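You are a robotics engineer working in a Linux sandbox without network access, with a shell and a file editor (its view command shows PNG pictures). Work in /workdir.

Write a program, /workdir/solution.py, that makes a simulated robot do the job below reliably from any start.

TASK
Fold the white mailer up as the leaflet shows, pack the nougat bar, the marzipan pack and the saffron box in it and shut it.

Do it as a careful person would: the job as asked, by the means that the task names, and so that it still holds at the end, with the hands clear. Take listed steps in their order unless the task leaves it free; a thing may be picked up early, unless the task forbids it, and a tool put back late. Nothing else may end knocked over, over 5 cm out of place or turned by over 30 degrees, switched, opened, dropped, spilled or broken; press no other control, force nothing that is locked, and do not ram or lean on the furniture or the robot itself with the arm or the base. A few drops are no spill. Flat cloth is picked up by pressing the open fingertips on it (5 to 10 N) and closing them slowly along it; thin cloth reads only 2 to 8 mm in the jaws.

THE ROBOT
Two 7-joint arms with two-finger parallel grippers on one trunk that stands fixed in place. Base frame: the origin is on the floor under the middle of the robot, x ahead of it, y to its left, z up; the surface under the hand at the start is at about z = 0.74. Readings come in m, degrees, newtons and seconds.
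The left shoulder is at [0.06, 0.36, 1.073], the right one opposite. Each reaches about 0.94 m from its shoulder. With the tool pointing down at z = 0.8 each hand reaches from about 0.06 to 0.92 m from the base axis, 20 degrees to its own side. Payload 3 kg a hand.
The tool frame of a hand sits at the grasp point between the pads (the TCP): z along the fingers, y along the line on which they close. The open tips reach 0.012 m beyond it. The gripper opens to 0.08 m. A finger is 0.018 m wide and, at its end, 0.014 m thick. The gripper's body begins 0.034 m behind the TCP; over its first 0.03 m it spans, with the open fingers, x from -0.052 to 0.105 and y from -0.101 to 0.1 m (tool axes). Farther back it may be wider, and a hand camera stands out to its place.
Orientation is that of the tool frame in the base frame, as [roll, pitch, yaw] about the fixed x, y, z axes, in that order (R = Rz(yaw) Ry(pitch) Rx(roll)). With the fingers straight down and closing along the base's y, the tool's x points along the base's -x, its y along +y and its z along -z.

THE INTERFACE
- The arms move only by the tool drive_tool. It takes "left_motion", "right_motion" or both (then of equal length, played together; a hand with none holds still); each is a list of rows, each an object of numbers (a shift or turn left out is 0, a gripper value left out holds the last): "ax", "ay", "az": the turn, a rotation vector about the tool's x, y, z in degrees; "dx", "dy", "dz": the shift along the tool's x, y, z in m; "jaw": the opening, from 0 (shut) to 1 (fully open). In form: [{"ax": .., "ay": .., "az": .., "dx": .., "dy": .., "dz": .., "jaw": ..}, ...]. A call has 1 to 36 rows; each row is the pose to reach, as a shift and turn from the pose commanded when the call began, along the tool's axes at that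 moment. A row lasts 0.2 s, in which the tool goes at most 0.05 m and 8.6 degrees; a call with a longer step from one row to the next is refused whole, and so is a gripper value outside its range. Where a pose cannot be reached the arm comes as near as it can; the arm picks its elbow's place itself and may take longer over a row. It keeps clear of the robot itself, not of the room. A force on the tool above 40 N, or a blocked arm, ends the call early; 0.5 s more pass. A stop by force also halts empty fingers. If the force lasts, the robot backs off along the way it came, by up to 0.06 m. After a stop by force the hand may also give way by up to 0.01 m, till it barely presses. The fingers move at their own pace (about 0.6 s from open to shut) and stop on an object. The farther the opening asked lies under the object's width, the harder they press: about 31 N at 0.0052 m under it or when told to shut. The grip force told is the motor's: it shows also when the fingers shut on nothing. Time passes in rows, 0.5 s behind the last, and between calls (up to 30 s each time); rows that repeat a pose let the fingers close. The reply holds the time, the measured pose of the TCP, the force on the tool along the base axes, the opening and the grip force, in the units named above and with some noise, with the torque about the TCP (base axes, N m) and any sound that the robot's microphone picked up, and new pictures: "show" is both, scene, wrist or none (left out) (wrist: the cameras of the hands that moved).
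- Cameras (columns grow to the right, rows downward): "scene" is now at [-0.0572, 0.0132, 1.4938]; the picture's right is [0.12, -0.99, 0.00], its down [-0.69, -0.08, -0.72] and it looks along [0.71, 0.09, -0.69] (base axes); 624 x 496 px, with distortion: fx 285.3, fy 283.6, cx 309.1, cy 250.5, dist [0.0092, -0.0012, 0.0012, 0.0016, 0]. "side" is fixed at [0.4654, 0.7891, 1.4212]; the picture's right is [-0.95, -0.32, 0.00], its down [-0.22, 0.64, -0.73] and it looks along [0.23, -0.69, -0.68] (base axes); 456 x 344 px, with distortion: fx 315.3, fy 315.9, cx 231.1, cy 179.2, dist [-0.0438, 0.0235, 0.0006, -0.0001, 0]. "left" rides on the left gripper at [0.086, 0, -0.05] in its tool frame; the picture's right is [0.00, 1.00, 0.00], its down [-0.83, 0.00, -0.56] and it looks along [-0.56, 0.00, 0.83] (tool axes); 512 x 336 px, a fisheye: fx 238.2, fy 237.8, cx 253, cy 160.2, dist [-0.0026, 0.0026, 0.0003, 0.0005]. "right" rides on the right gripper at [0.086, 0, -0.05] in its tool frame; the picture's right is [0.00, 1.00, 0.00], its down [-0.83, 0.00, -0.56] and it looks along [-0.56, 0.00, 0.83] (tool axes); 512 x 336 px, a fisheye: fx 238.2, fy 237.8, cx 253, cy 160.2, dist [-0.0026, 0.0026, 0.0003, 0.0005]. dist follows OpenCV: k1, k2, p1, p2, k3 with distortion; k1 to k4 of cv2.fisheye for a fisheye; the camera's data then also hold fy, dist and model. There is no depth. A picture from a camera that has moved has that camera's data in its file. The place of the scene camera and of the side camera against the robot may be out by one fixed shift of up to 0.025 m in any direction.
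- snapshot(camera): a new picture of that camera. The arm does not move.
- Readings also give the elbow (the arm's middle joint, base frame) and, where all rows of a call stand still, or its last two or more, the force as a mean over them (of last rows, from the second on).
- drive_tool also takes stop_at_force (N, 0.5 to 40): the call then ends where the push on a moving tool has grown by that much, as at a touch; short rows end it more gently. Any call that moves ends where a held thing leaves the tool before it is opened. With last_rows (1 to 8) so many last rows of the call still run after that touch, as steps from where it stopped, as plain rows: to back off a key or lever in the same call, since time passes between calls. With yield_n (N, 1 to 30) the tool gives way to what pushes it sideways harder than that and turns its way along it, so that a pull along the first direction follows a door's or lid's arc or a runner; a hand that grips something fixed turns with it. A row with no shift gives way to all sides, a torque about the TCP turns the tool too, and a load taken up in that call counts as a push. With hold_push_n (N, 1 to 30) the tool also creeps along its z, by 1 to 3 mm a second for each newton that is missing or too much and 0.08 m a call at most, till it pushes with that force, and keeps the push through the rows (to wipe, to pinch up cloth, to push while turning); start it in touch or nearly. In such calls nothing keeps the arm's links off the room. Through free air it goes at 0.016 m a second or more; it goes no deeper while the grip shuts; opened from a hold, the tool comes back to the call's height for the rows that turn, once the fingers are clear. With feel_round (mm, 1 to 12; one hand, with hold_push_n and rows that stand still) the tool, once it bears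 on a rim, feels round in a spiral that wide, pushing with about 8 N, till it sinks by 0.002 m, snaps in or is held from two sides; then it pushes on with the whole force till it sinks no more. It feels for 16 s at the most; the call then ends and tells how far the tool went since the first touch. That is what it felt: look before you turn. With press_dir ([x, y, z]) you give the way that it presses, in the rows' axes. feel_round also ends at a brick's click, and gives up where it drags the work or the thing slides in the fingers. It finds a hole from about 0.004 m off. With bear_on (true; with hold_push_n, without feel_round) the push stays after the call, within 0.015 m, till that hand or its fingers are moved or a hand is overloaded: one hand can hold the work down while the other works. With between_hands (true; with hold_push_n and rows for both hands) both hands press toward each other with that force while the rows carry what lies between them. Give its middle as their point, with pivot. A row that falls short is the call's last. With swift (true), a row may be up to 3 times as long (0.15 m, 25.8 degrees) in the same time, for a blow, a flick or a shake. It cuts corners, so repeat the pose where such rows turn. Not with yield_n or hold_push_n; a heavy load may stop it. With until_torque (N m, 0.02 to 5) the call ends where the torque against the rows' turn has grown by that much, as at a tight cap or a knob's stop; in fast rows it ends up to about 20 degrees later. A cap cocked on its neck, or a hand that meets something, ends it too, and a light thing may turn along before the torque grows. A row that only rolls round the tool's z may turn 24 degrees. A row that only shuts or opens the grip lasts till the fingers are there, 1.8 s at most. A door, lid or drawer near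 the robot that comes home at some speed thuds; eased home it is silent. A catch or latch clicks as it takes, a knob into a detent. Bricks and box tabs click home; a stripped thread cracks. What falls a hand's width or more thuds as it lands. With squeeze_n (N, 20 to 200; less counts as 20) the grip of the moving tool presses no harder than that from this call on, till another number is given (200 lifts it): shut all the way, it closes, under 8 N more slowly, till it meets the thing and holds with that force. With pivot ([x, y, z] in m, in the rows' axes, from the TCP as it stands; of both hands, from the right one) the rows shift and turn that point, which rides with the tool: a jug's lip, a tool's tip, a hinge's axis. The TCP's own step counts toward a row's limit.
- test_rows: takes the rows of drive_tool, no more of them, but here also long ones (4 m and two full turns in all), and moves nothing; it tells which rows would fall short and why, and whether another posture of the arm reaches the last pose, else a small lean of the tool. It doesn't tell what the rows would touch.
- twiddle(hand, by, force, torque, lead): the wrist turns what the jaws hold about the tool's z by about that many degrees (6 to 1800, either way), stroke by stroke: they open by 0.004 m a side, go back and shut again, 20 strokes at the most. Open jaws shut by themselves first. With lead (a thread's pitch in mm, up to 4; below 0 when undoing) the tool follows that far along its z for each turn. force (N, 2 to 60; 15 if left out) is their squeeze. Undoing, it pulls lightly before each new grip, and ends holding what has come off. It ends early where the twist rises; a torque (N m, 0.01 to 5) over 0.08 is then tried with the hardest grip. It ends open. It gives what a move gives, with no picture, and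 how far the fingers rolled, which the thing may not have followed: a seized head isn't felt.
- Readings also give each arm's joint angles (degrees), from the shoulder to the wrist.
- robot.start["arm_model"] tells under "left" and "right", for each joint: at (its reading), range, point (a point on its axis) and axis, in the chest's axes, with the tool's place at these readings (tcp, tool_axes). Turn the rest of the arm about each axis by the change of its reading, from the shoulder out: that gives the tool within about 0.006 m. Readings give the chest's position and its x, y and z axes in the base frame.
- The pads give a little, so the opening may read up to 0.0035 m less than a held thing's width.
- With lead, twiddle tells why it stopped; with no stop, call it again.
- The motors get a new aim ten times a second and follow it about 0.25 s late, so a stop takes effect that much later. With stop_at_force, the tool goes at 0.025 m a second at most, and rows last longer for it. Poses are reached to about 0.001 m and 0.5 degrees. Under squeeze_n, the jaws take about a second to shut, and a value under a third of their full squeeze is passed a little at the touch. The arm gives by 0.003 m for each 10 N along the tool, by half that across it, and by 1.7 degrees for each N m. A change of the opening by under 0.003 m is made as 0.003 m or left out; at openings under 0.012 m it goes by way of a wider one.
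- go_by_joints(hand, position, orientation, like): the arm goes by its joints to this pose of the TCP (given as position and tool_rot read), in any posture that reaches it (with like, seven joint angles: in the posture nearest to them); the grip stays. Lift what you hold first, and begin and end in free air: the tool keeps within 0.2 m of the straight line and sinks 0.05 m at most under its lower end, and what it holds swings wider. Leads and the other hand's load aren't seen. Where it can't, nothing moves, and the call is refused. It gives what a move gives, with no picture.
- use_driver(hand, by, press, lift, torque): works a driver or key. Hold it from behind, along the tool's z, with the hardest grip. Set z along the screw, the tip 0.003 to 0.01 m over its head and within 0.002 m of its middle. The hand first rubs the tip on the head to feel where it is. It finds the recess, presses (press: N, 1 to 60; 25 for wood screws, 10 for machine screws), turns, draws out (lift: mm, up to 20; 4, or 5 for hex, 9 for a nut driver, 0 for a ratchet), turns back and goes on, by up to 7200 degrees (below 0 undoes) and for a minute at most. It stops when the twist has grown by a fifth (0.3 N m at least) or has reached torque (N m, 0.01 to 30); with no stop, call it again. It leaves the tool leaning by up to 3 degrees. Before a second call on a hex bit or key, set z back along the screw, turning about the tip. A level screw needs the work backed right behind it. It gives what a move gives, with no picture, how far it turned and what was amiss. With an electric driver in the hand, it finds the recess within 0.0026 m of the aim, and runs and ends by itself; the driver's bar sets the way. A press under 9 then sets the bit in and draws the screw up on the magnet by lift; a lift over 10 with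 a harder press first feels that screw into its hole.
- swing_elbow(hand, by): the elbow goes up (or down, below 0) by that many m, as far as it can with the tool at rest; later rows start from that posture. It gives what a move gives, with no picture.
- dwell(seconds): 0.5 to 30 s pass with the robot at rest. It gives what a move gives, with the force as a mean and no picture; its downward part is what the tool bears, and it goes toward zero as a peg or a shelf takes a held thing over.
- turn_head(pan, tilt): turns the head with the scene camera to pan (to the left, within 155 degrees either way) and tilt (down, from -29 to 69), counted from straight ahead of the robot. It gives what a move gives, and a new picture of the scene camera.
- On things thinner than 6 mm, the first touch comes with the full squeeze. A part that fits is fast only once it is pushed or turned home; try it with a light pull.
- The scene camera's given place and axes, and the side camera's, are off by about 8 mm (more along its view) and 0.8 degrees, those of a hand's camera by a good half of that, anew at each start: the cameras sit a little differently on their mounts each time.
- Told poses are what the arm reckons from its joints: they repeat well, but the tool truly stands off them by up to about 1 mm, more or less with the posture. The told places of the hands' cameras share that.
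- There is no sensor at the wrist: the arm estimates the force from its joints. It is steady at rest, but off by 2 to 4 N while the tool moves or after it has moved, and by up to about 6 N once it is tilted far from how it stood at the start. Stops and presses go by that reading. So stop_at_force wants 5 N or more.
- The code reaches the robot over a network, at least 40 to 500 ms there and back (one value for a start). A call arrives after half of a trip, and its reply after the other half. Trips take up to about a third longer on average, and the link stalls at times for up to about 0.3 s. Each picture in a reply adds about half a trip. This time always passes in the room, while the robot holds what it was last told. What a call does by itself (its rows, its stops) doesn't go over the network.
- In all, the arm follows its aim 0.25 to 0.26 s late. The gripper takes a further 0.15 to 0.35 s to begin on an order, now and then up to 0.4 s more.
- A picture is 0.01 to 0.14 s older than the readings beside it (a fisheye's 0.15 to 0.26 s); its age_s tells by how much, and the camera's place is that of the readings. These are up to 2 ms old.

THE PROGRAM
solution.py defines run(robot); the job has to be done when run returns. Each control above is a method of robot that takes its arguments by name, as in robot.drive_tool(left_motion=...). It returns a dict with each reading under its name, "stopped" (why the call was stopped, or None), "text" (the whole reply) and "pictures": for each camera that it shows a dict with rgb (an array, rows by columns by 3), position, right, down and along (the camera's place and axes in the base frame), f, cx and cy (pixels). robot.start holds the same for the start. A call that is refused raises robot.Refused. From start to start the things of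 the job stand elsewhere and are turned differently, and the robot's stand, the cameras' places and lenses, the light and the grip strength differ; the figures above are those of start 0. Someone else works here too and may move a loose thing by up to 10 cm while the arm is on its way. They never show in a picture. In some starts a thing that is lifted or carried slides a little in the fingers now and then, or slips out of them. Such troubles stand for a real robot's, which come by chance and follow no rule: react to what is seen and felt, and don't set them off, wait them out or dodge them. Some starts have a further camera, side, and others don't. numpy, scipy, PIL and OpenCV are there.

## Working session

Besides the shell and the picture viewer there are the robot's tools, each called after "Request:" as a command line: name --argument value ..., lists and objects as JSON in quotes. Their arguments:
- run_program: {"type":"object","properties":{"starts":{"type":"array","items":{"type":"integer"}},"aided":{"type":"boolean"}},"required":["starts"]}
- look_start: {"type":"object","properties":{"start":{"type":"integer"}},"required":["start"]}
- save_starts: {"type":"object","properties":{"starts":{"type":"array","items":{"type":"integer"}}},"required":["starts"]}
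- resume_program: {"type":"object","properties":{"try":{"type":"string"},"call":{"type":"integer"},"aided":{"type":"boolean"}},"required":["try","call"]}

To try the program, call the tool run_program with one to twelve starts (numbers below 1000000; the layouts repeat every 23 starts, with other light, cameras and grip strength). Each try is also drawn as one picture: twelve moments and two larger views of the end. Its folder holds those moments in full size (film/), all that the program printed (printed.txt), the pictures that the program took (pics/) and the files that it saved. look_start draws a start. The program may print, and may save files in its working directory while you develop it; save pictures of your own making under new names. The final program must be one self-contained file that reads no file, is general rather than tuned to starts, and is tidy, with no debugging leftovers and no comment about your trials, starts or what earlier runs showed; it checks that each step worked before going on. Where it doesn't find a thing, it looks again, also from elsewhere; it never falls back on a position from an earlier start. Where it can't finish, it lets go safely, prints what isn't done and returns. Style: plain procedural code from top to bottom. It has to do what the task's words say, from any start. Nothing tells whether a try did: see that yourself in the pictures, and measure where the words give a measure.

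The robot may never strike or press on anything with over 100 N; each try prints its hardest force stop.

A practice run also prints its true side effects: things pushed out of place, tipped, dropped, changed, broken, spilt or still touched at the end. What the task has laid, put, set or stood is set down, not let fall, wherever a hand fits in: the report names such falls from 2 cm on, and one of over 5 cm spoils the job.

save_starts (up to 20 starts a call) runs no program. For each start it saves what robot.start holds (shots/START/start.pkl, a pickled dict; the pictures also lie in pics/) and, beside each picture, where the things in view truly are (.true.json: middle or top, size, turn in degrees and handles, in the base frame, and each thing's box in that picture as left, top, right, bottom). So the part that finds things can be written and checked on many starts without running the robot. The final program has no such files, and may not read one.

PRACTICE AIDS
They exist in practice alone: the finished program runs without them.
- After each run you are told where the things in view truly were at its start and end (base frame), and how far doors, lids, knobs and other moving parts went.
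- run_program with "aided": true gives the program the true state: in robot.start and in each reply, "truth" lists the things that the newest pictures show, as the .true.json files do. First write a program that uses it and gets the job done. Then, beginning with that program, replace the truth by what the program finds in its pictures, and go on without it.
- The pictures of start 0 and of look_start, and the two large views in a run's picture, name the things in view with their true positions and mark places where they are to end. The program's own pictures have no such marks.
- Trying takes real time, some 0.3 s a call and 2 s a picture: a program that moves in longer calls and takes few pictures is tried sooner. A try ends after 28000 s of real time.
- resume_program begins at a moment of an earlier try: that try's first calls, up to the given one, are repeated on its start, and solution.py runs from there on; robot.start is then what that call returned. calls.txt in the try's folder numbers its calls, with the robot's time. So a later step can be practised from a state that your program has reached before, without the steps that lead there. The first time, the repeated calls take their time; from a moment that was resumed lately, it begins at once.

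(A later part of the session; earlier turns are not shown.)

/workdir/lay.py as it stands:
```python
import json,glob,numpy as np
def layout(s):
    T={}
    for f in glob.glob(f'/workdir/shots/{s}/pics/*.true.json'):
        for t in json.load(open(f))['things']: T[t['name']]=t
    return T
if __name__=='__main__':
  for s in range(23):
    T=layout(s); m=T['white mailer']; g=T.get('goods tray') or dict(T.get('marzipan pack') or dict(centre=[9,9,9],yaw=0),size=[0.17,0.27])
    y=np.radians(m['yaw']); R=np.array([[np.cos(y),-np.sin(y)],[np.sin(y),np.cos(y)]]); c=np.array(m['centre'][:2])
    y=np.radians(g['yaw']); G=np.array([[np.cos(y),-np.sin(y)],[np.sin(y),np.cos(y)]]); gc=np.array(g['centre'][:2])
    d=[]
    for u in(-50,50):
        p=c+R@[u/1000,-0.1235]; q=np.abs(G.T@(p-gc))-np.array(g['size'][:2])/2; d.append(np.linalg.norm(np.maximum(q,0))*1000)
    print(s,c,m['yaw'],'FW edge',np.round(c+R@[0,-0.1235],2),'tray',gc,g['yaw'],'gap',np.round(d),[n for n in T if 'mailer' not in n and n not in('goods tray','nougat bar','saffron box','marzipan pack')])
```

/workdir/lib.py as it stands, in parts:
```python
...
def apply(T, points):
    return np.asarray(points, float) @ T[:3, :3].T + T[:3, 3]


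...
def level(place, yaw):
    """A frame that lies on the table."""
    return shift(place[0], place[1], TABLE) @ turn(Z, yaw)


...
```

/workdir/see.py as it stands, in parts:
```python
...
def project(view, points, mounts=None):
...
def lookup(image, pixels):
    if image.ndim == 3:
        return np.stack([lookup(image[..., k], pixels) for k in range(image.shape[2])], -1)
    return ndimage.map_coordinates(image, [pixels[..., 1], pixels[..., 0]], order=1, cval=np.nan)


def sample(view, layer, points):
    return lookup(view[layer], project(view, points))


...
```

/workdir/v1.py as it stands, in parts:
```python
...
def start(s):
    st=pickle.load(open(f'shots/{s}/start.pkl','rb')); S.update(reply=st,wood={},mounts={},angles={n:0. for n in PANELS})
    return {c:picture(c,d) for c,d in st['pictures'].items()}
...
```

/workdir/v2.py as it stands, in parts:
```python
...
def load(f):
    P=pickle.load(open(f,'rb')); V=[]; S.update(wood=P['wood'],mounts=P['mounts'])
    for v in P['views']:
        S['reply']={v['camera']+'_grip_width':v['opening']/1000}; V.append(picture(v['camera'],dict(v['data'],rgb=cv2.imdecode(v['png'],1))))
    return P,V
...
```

```bash
cd /workdir; cat v2.py v3.py v4.py; cat lg; ls runs | tail -20; ls runs/091_start3 runs/090_start3
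```

```text
# v2.py RUN N... : replay looks, draw overlay (top: estimate, bottom: truth)
from v1 import *
import v1,glob
def load(f):
    P=pickle.load(open(f,'rb')); V=[]; S.update(wood=P['wood'],mounts=P['mounts'])
    for v in P['views']:
        S['reply']={v['camera']+'_grip_width':v['opening']/1000}; V.append(picture(v['camera'],dict(v['data'],rgb=cv2.imdecode(v['png'],1))))
    return P,V
def replay(f):
    P,V=load(f); n=len(set(v['camera'] for v in V)); V=V[-n:]
    S.update(box=P['box'],angles=FLAT|P['angles']); it=iter(V); pic=v1.picture; v1.picture=lambda h:next(it)
    ok=look(*[v['camera'] for v in V],ranges=P['ranges']); v1.picture=pic; return P,V,ok
if __name__=='__main__':
  rows=[]
  for n in sys.argv[2:]:
    f=glob.glob('runs/%s*/look_%02d_*'%(sys.argv[1],int(n)))[0]; P,V,ok=replay(f); E=inv(P['tfloor'])@S['box']
    print(f,ok,E[:2,3],'%.1f'%heading(E)," ".join("%s:%d/%d@%.0f"%(k if isinstance(k,str) else "lr"[k[1]>0]+k[0].replace(" ",""),*v,S["angles"][k]) for k,v in S["shown"].items() if v[1]))
    r=[draw(v,1.2) for v in V]; rows.append(np.hstack(r+[0*r[0]]*(2-len(r))))
  cv2.imwrite('m.png',np.vstack(rows))
# v3.py RUN N... : overlay of the TRUE model (first view of each look)
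from v2 import *
ims=[]
for n in sys.argv[2:]:
    f=glob.glob('runs/%s*/look_%02d_*'%(sys.argv[1],int(n)))[0]; P,V=load(f); ims.append(draw(V[0],1.3,P['tfloor'],FLAT|P['tangles']))
ims+=[0*ims[0]]*(len(ims)%2); cv2.imwrite('m.png',np.vstack([np.hstack(ims[k:k+2]) for k in range(0,len(ims),2)]))
# fit the mounts with the true poses, per look and in all
from v2 import *
from scipy.optimize import least_squares
def steps_of(f):
    P,V=load(f); F=stacked_frames(P['tfloor'],FLAT|{k:v for k,v in P['tangles'].items()}); out=[]
    for v in V:
        ch,face,n,found,clear=edge_steps(v,F,6); out.append((v,on_edges(F,ch,face)[clear],n[clear],found[clear],EDGE_PANEL[ch][clear],EDGE_CUT[ch][clear]))
    return P,out
def res(x,items): return np.concatenate([((project(v,p,{v['camera']:from_rotvec(x[3:6],x[:3])})-f)*n).sum(1)-x[6] for v,p,n,f,*_ in items])
def fit(items,x0):
    r=least_squares(lambda x:np.r_[res(x,items),(x-x0)/np.r_[5,5,5,.6,.6,.6,1]],x0,loss='cauchy',f_scale=0.7); return r.x,np.median(np.abs(res(r.x,items)))
if __name__=='__main__':
  A={'left':[],'right':[]}; B={'left':[],'right':[]}
  for r in sys.argv[1:]:
    for f in sorted(glob.glob('runs/%s*/look_*'%r)):
        if f[-8:-4] in('marz','saff','noug'): continue
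        P,out=steps_of(f)
        for it in out:
            if len(it[1])>30: (A if 'survey' in f else B)[it[0]['camera']].append(it)
  for h in A:
    M=P['mounts'][h]; x0=np.r_[M[:3,3],rotvec(M),0]; print(h,'used',x0)
    for name,it in(('survey',A[h]),('others',B[h]),('all',A[h]+B[h])):
        if it: x,m=fit(it,x0); print('  ',name,len(it),np.round(x,2).tolist(),'med %.2f'%m,'was %.2f'%np.median(np.abs(res(x0,it))))
    names=list(PANELS); r=res(x,B[h]); k=np.concatenate([i[4] for i in B[h]]); c=np.concatenate([i[5] for i in B[h]])
    print('  ',' '.join('%s%s:%.1f'%(n if isinstance(n,str) else 'lr'[n[1]>0]+n[0].replace(' ',''),'c' if cc else 'h',np.median(r[(k==j)&(c==cc)])) for j,n in enumerate(names) for cc in(0,1) if ((k==j)&(c==cc)).sum()>15))
#!/bin/bash
for r in "$@"; do for d in /workdir/runs/$r*; do echo "== ${d##*/}"; cut -c1-${W:-175} $d/log.txt; done; done
078_start2
079_start2
080_start2
081_start2
082_start18
082_start20
082_start25
082_start4
083_start18
083_start25
084_start2
085_start25
086_start25
087_start25
087_start3
088_start25
088_start3
089_start3
090_start3
091_start3
runs/090_start3:
calls.txt
film
film.png
log.txt
look_01_survey.pkl
look_02_take_blank.pkl
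look_03_fold_front.pkl
look_04_fold_front.pkl
look_05_fold_front.pkl
look_06_fold_back.pkl
look_07_fold_left_ears.pkl
mark_fold_back.pkl
mark_fold_front.pkl
mark_set_left_ears.pkl
mark_take_blank.pkl
moves.txt
pics
printed.txt
solution.py

runs/091_start3:
calls.txt
film
film.png
log.txt
look_07_fold_left_ears.pkl
look_08_ears_in.pkl
look_09_take_flap.pkl
look_10_close_left_side.pkl
look_11_close_left_side.pkl
look_12_fold_flap.pkl
look_13_close_right_side.pkl
look_14_close_right_side.pkl
look_15_ears_in.pkl
look_16_turn_to_pack.pkl
look_17_marz.pkl
look_18_marz.pkl
look_19_pack.pkl
look_20_saff.pkl
look_21_saff.pkl
look_22_pack.pkl
look_23_noug.pkl
look_24_noug.pkl
look_25_noug.pkl
look_26_noug.pkl
look_27_noug.pkl
look_28_noug.pkl
look_29_noug.pkl
look_30_noug.pkl
look_31_noug.pkl
look_32_noug.pkl
mark_pack.pkl
mark_set_left_ears.pkl
mark_set_left_side.pkl
mark_set_right_side.pkl
mark_turn_to_pack.pkl
moves.txt
pics
printed.txt
solution.py
```

```bash
cd /workdir && ./lg 090; ./lg 091
```

```text
== 090_start3
9 survey [572 283] -124 err [ 0.8 -0.2] 0.1 [-1.7  7.4  1.1  0.  -0.1 -0. ] [ 5.2  4.2  1.8 -0.1  0.3  0.4]
9 plan 0 -1 40 [0.3 0.  1. ]
13 take_blank ok 252/263 was [1 0] 0 err [-1.5 -1.2] -0.4    
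29 slide [582 128] -20
35   . l[ 30 194 153] F[1 1 0] w0 r[ 60 -90 131] F[ 0 -2  0] w45 box [ 1 17 10] [-10   0   2] | FW=48 BW=10 L=2
38 fold_front ok 290/299 was [ -2 -17] -2 err [-0.9 -0.3] -0.1 tilt [-10   0] est 10  FW=48 
41   . l[ 30 195  39] F[ 2  1 -1] w0 r[  55 -108  131] F[1 0 0] w45 box [ 1  1 10] [-10   0   0] | FW=48 BW=10 L=2
44   . l[ 30 195  12] F[ 1  3 -2] w0 r[  55 -108  131] F[1 0 0] w45 box [ 1  1 10] [-10   0   0] | FW=48 BW=10 L=2
47   . l[ 30 195   5] F[-11  -1  24] w0 r[  55 -109  132] F[ 1 -1  0] w45 box [ 1  1 10] [-10   0   0] | FW=48 BW=10
50   . l[ 30 195   5] F[-11  -2  24] w0 r[ 40 -89  63] F[2 1 3] w45 box [ 1  1 10] [-10   0   0] | FW=48 BW=10
53   . l[ 30 195   5] F[-10  -1  24] w0 r[40  7 58] F[ 1 -6  4] w34 box [ 1  2 15] [-16   0   0] | FW=135 BW=15
56   . l[ 32 200   5] F[-3  7 24] w0 r[43 14 31] F[  1 -19  13] w36 box [3 5 0] [0 0 0] | FW=150 lFE=-28 rFE=-28
59   . l[ 32 200   5] F[-3  7 25] w0 r[ 39 -54  96] F[-1  0  1] w33 box [3 5 5] [-5  0  0] | FW=84 BW=5 lFE=-11 rFE=-11
62   . l[ 32 200   5] F[-4  6 26] w0 r[ 59 -89 130] F[2 1 2] w33 box [3 5 5] [-5  0  0] | FW=84 BW=5 rFE=-11
64 fold_front ok 93/105 was [-3 -5] -0 err [-0.4 -1.2] 0.2 tilt [-5  0] est 4  FW=84 
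67   . l[ 31 196   5] F[-2  6 23] w0 r[ 40 -56  62] F[1 0 3] w33 box [0 1 5] [-5  0  0] | FW=84 BW=5 lFE=-11 rFE=-11
70   . l[ 31 196   5] F[-3  6 23] w0 r[40  9 57] F[ 0 -3  2] w34 box [ 0  2 11] [-11   0   0] | FW=135 BW=11 lFE=-11 rFE=-11
73   . l[ 31 198   5] F[-2  8 24] w0 r[43 14 29] F[  1 -22  15] w36 box [2 3 0] [0 0 0] | FW=152 lFE=-38 rFE=-38
76   . l[ 31 198   5] F[-3  7 25] w0 r[ 40 -54  95] F[ 0 -2  1] w34 box [2 3 5] [-5  0  0] | FW=88 BW=5 lFE=-17 rFE=-17
79   . l[ 31 198   5] F[-3  8 25] w0 r[ 60 -89 130] F[ 1 -1  0] w34 box [2 3 5] [-5  0  0] | FW=88 BW=5 rFE=-17
81 fold_front ok 111/122 was [-2 -3] -0 err [-1.3 -0.7] 0.1 tilt [-5  0] est 5  FW=88 
84   . l[ 31 196   5] F[-4  9 24] w0 r[ 79 -49  97] F[ 1 -1  1] w34 box [1 1 5] [-5  0  0] | FW=88 BW=5 rFE=-17
87   . l[ 31 196   5] F[-2  7 23] w0 r[ 68 -53  53] F[1 0 2] w34 box [1 1 5] [-5  0  0] | FW=88 BW=5 rFE=-17
90   . l[ 31 196   5] F[-2  7 23] w0 r[ 68 -53  53] F[2 2 1] w3 box [1 1 5] [-5  0  0] | FW=88 BW=5 rFE=-17
93   . l[ 28 190 102] F[ 1  2 -2] w0 r[ 68 -54  52] F[1 0 2] w3 box [ 2 -1  5] [-5  0  0] | FW=89 BW=5 rFE=-17
96   . l[ 29 190 103] F[ 0  2 -2] w0 r[ 69 -57  43] F[2 1 2] w3 box [ 2 -1  0] [0 0 0] | FW=90 BW=5 rFE=-17
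100 fold_back ok 207/242 was [-2  1] -0 err [-0.3 -0.3] -0.2   FW=90 
110 slide [590 182] -55
115 fold_left_ears ok 157/179 was [-1 -1] -0 err [-1.4 -0.5] -0.2   FW=90 
121 TROUBLE in set_left_ears stopped in row 28 (left hand): the arm was blocked (arm near the other arm); the commanded pose is now the measured one
124 end l[-76 -23  35] F[-1  4  0] w0 r[ 69 -56  43] F[ 2 -1  4] w3 box [ 2 -1  0] [0 0 1] | FW=90 BW=49 lFE=143 lBE=60 rFE=-17
== 091_start3
110 slide [620 198] -65
115 fold_left_ears ok 158/174 was [-1 -2] 0 err [-1.1 -0.7] -0.1   FW=90 
125 ears_in ok 101/150 was [-1  0] -0 err [1.  0.6] 0.4   FW=90 lFE=83(-10) lBE=61 
125    HELPED
126 slide [589 126] -15
132 take_flap ok 142/172 was [2 1] 0 err [ 4.2 -1.6] 0.2   FW=90(+3) L=-36 rO=1(-3) 
132    HELPED
140 close_left_side ok 107/150 was [-1  0] 0 err [-2.5  2.2] 0.2   L=-27 lO=22 
161 close_left_side ok 69/95 was [-2  9] 1 err [2.5 2.4] -1.2   FW=88 L=-15 lT=81(+9) lI=99(-9) 
167 fold_flap ok 81/101 was [3 3] -1 err [-3.3  2.2] 0.0   FW=88 L=-55 lT=81(+9) lI=99(-9) 
168 slide [604 174] 100
173 close_right_side ok 63/67 was [-2  0] -1 err [-4.  -0.5] 0.2   FW=88 L=-56(-6) lT=81(+9) lI=98(-8) 
173    HELPED
180 close_right_side ok 102/155 was [ 0 -2] 0 err [ 2.1 -0.2] -0.0   FW=88 L=-56 
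187 ears_in ok 101/133 was [2 0] -0 err [ 4.6 -0.1] 0.1   FW=88 rFE=87(-19) rBE=88(-28) 
187    HELPED
205 slide [522 220] -80
211 turn_to_pack ok 48/51 was [0 1] -0 err [ 3.2 -0.8] -0.1   FW=89 L=-56 
215 good marzipan pack 0.52 [577 -92 755] (array([ 1.5, -2.8]), 1)
217 good marzipan pack 0.54 [577 -92 755] (array([2.4, 1.8]), 1)
228 pack ok 60/63 was [ 3 -4] -1 err [-2.5  1.4] 0.2   FW=89 L=-56 
230 good saffron box 0.53 [ 637 -153  754] (array([1.4, 0.7]), -4)
232 good saffron box 0.52 [ 637 -153  754] (array([1. , 1.1]), 6)
243 pack ok 52/59 was [-3  1] 0 err [0.5 5.7] -0.0   FW=89 BW=89(+4) L=-61(+6) rO=90(+3) 
243    HELPED
245 good nougat bar 0.75 [518 -31 754] (array([1. , 3.2]), 1)
247 good nougat bar 0.32 [518 -31 754] None
249 good nougat bar 0.75 [518 -31 754] (array([1.7, 2.5]), 1)
251 good nougat bar 0.34 [518 -31 754] None
253 good nougat bar 0.75 [518 -31 754] (array([1.7, 2.5]), 1)
255 good nougat bar 0.34 [518 -31 754] None
257 good nougat bar 0.75 [518 -31 754] (array([1.7, 2.5]), 1)
259 good nougat bar 0.34 [518 -31 754] None
261 good nougat bar 0.75 [518 -31 754] (array([1.7, 2.5]), 1)
263 good nougat bar 0.33 [518 -31 754] None
263 TROUBLE in pack the nougat bar could not be packed
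266 end l[-288   73  270] F[-1  2 -2] w30 r[242 -54 109] F[ 1 -1  1] w63 box [0 0 0] [0 0 0] | FW=89 L=-61
```

```bash
cd /workdir && cat v1.py && cat > g1.py <<'E'
from v2 import *
ims=[]
for n in sys.argv[2:]:
    f=glob.glob('runs/%s*/look_%02d_*'%(sys.argv[1],int(n)))[0]; P,V=load(f); ims.append(cv2.resize(V[-1]['rgb'][...,::-1],None,fx=1.3,fy=1.3))
ims+=[0*ims[0]]*(len(ims)%2); cv2.imwrite('m.png',np.vstack([np.hstack(ims[k:k+2]) for k in range(0,len(ims),2)]))
E
python3 g1.py 091 17 18 20 21 23 24
```

```text
import pickle,time,sys
from lay import layout
exec(open('lib.py').read()); exec(open('see.py').read())
np.set_printoptions(precision=1,suppress=True,linewidth=200)
def start(s):
    st=pickle.load(open(f'shots/{s}/start.pkl','rb')); S.update(reply=st,wood={},mounts={},angles={n:0. for n in PANELS})
    return {c:picture(c,d) for c,d in st['pictures'].items()}
def draw(v,sc=1.5,B=None,A=None):
    im=cv2.resize(v['rgb'][:,:,::-1],None,fx=sc,fy=sc,interpolation=cv2.INTER_CUBIC); im[cv2.resize(np.isnan(v['card']).astype(np.uint8),im.shape[1::-1])>0]//=2
    F=stacked_frames(S['box'] if B is None else B,A or S['angles']); ch,face,n,found,clear=edge_steps(v,F,3); p=project(v,on_edges(F,ch,face))
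    for a,b,c in zip(p,found,clear): cv2.circle(im,tuple(((a+.5)*sc-.5).round().astype(int).tolist()),1,(0,255,0) if c and np.linalg.norm(a-b)<2 else (0,0,255),-1)
    return im
if __name__=='__main__':
  ims=[]
  for s in range(23):
    t=time.time(); V=start(s); m=layout(s)['white mailer']; T=level(np.array(m['centre'])*1000,m['yaw'])
    sc=find_flat_blank([V[c] for c in('scene','left','right')]); D=inv(T)@S['box']; t1=time.time()-t
    q=fit_mailer([V['left'],V['right']],calibrate=True); E=inv(T)@S['box']
    print(s,'%.2f'%sc,D[:2,3],'%.0f'%heading(D),'| %.2f'%q,E[:3,3],'%.1f'%heading(E),'t %.1f %.1f'%(t1,time.time()-t-t1))
    if s in(3,10,14): ims.append(np.hstack([draw(V['left']),draw(V['right'])]))
  cv2.imwrite('m.png',np.vstack(ims))
```

View /workdir/m.png

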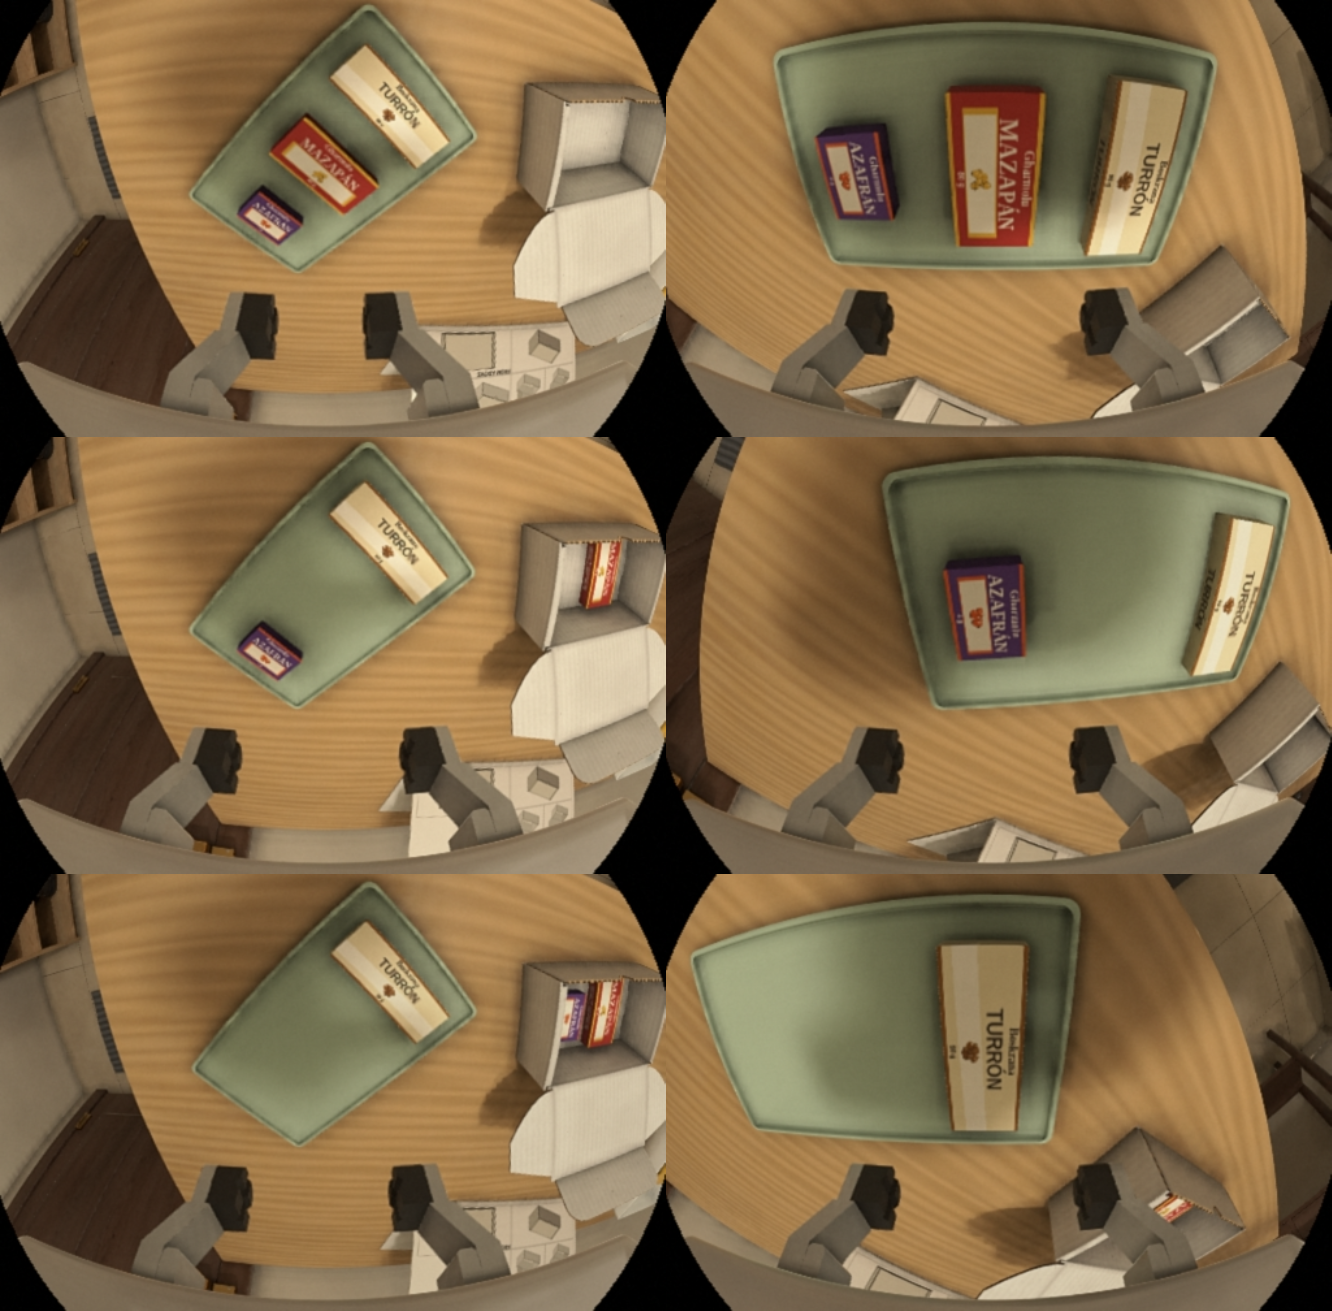

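```bash
cd /workdir && cat lay.py && cat > g2.py <<'E'
from v1 import *
ims=[];rows=[]
for s in range(23):
    V=start(s); L=layout(s); r=[]
    v=V['right']
    for n in('marzipan pack','saffron box','nougat bar'):
        t=L[n]; G=level(np.array(t['centre'])*1000,t['yaw']); G[2,3]=t['centre'][2]*1000+8.5
        g=apply(G,np.stack(np.broadcast_arrays(*np.mgrid[-75:75:1.,-35:35:1.],0),-1)); im=np.nan_to_num(lookup(v['rgb'].astype(float),project(v,g)))[...,::-1].astype(np.uint8); r.append(im)
    ims.append(np.hstack(r))
    print(s,[np.round(np.array(L[n]['size'])*1000).astype(int).tolist() for n in('marzipan pack','saffron box','nougat bar')],[round(L[n]['centre'][2]*1000) for n in('marzipan pack','saffron box','nougat bar')])
ims.append(0*ims[0]); cv2.imwrite('m.png',np.vstack([np.hstack(ims[k:k+6]) for k in range(0,24,6)]))
E
python3 g2.py
```

```text
import json,glob,numpy as np
def layout(s):
    T={}
    for f in glob.glob(f'/workdir/shots/{s}/pics/*.true.json'):
        for t in json.load(open(f))['things']: T[t['name']]=t
    return T
if __name__=='__main__':
  for s in range(23):
    T=layout(s); m=T['white mailer']; g=T.get('goods tray') or dict(T.get('marzipan pack') or dict(centre=[9,9,9],yaw=0),size=[0.17,0.27])
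    y=np.radians(m['yaw']); R=np.array([[np.cos(y),-np.sin(y)],[np.sin(y),np.cos(y)]]); c=np.array(m['centre'][:2])
    y=np.radians(g['yaw']); G=np.array([[np.cos(y),-np.sin(y)],[np.sin(y),np.cos(y)]]); gc=np.array(g['centre'][:2])
    d=[]
    for u in(-50,50):
        p=c+R@[u/1000,-0.1235]; q=np.abs(G.T@(p-gc))-np.array(g['size'][:2])/2; d.append(np.linalg.norm(np.maximum(q,0))*1000)
    print(s,c,m['yaw'],'FW edge',np.round(c+R@[0,-0.1235],2),'tray',gc,g['yaw'],'gap',np.round(d),[n for n in T if 'mailer' not in n and n not in('goods tray','nougat bar','saffron box','marzipan pack')])
0 [[100, 50, 18], [60, 42, 17], [120, 45, 17]] [755, 754, 754]
1 [[100, 50, 18], [60, 42, 17], [120, 45, 17]] [755, 754, 754]
2 [[100, 50, 18], [60, 42, 17], [120, 45, 17]] [755, 754, 754]
3 [[100, 50, 18], [60, 42, 17], [120, 45, 17]] [755, 754, 754]
4 [[100, 50, 18], [60, 42, 17], [120, 45, 17]] [755, 754, 754]
5 [[100, 50, 18], [60, 42, 17], [120, 45, 17]] [755, 754, 754]
6 [[100, 50, 18], [60, 42, 17], [120, 45, 17]] [755, 754, 754]
7 [[100, 50, 18], [60, 42, 17], [120, 45, 17]] [755, 754, 754]
8 [[100, 50, 18], [60, 42, 17], [120, 45, 17]] [755, 754, 754]
9 [[100, 50, 18], [60, 42, 17], [120, 45, 17]] [755, 754, 754]
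10 [[100, 50, 18], [60, 42, 17], [120, 45, 17]] [755, 754, 754]
11 [[100, 50, 18], [60, 42, 17], [120, 45, 17]] [755, 754, 754]
12 [[100, 50, 18], [60, 42, 17], [120, 45, 17]] [755, 754, 754]
13 [[100, 50, 18], [60, 42, 17], [120, 45, 17]] [755, 754, 754]
14 [[100, 50, 18], [60, 42, 17], [120, 45, 17]] [755, 754, 754]
15 [[100, 50, 18], [60, 42, 17], [120, 45, 17]] [755, 754, 754]
16 [[100, 50, 18], [60, 42, 17], [120, 45, 17]] [755, 754, 754]
17 [[100, 50, 18], [60, 42, 17], [120, 45, 17]] [755, 754, 754]
18 [[100, 50, 18], [60, 42, 17], [120, 45, 17]] [755, 754, 754]
19 [[100, 50, 18], [60, 42, 17], [120, 45, 17]] [755, 754, 754]
20 [[100, 50, 18], [60, 42, 17], [120, 45, 17]] [755, 754, 754]
21 [[100, 50, 18], [60, 42, 17], [120, 45, 17]] [755, 754, 754]
22 [[100, 50, 18], [60, 42, 17], [120, 45, 17]] [755, 754, 754]
```

View /workdir/m.png

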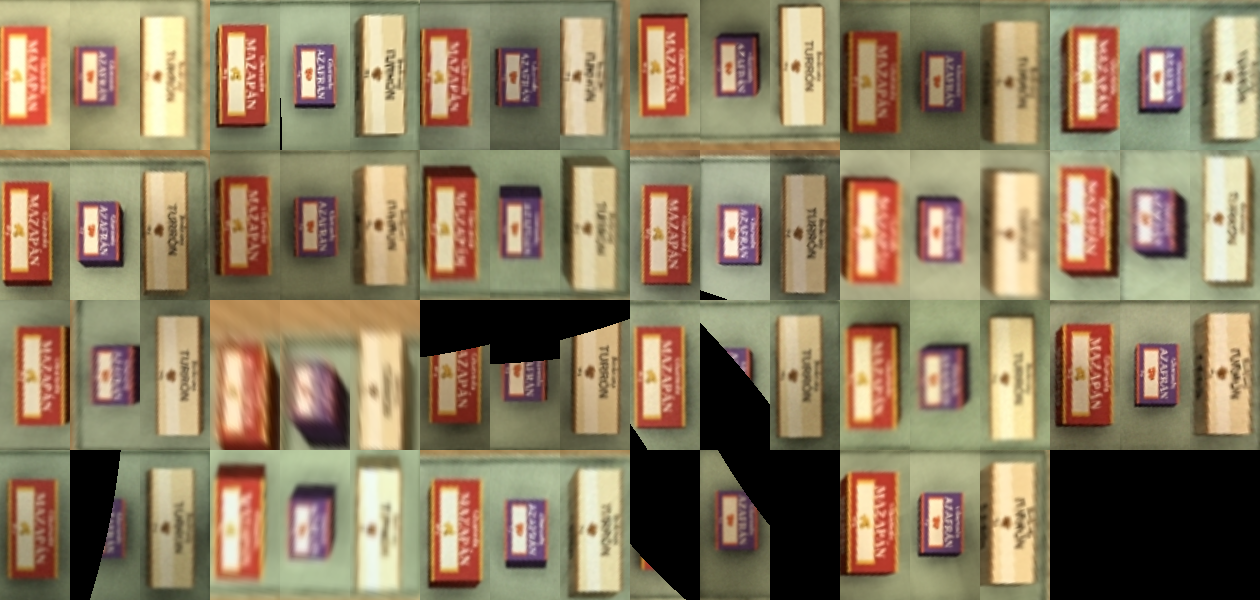

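```bash
cd /workdir && cat > g3.py <<'E'
from v1 import *
np.set_printoptions(precision=2)
def tints(v,t,u,w,z=8.5):
    G=level(np.array(t['centre'])*1000,t['yaw']); G[2,3]=t['centre'][2]*1000+z
    g=apply(G,np.stack(np.broadcast_arrays(*np.mgrid[u[0]:u[1]:1.,w[0]:w[1]:1.],0),-1)); return sample(v,'tint',g).reshape(-1,2)
for s in range(23):
    V=start(s); L=layout(s); v=V['right']; o=[]
    o.append(tints(v,L['nougat bar'],(-50,50),(-15,15))); o.append(tints(v,L['saffron box'],(45,55),(-25,25),-8)); 
    o.append(tints(v,L['marzipan pack'],(-40,40),(18,22)));o.append(tints(v,L['saffron box'],(-25,25),(14,18)))
    print(s,*['%s~%s'%(np.nanmedian(a,0),np.nanmedian(np.abs(a-np.nanmedian(a,0)),0)) for a in o[:2]],*[np.nanmedian(a,0) for a in o[2:]])
E
python3 g3.py 2>/dev/null
```

```text
0 [-0.23 -0.2 ]~[0.05 0.02] [-0.28 -0.21]~[0.   0.01] [-0.26 -0.23] [-0.24 -0.22]
1 [-0.14 -0.2 ]~[0.02 0.04] [-0.3  -0.21]~[0. 0.] [0.3  0.04] [ 0.08 -0.59]
2 [-0.14 -0.17]~[0.01 0.01] [-0.29 -0.18]~[0. 0.] [-0.26 -0.19] [-0.09 -0.22]
3 [-0.19 -0.22]~[0.03 0.04] [-0.3  -0.24]~[0. 0.] [0.24 0.06] [ 0.09 -0.58]
4 [-0.13 -0.18]~[0.02 0.04] [-0.27 -0.16]~[0.   0.01] [ 0.38 -0.01] [ 0.19 -0.5 ]
5 [-0.15 -0.2 ]~[0.03 0.05] [-0.3 -0.2]~[0.   0.01] [ 0.33 -0.27] [-0.04 -0.6 ]
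6 [-0.12 -0.15]~[0.02 0.04] [-0.29 -0.23]~[0. 0.] [-0.23 -0.15] [ 0.27 -0.24]
7 [-0.14 -0.19]~[0.02 0.04] [-0.28 -0.17]~[0.   0.01] [ 0.48 -0.07] [ 0.03 -0.64]
8 [-0.15 -0.2 ]~[0.02 0.04] [-0.12 -0.34]~[0.11 0.06] [0.23 0.04] [ 0.11 -0.39]
9 [-0.12 -0.14]~[0.02 0.04] [-0.29 -0.24]~[0. 0.] [ 0.51 -0.16] [ 0.   -0.68]
10 [-0.18 -0.21]~[0.03 0.04] [-0.24 -0.26]~[0.04 0.05] [ 0.35 -0.07] [ 0.07 -0.48]
11 [-0.22 -0.29]~[0.02 0.05] [-0.3  -0.23]~[0.   0.01] [ 0.23 -0.01] [ 0.19 -0.55]
12 [-0.15 -0.21]~[0.02 0.04] [-0.31 -0.23]~[0. 0.] [ 0.54 -0.25] [ 0.01 -0.68]
13 [-0.13 -0.17]~[0.02 0.03] [-0.27 -0.24]~[0.01 0.01] [0.22 0.05] [ 0.14 -0.48]
14 [-0.16 -0.21]~[0.02 0.04] [-0.31 -0.22]~[0. 0.] [ 0.32 -0.15] [ 0.16 -0.54]
15 [-0.14 -0.15]~[0.02 0.04] [nan nan]~[nan nan] [-0.05  0.08] [ 0.2  -0.24]
16 [-0.15 -0.19]~[0.02 0.03] [-0.29 -0.24]~[0.01 0.01] [0.13 0.24] [ 0.32 -0.5 ]
17 [-0.15 -0.21]~[0.02 0.04] [-0.29 -0.19]~[0.   0.01] [ 0.7  -0.22] [ 0.06 -0.78]
18 [-0.13 -0.17]~[0.02 0.05] [-0.29 -0.2 ]~[0. 0.] [0.21 0.06] [ 0.15 -0.52]
19 [-0.21 -0.26]~[0.01 0.03] [nan nan]~[nan nan] [-0.05  0.03] [nan nan]
20 [-0.18 -0.23]~[0.02 0.05] [-0.29 -0.23]~[0. 0.] [ 0.56 -0.21] [ 0.   -0.65]
21 [nan nan]~[nan nan] [-0.3  -0.18]~[0.   0.01] [nan nan] [ 0.   -0.61]
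22 [-0.18 -0.24]~[0.02 0.04] [-0.3 -0.2]~[0.   0.01] [0.22 0.04] [ 0.17 -0.45]
```

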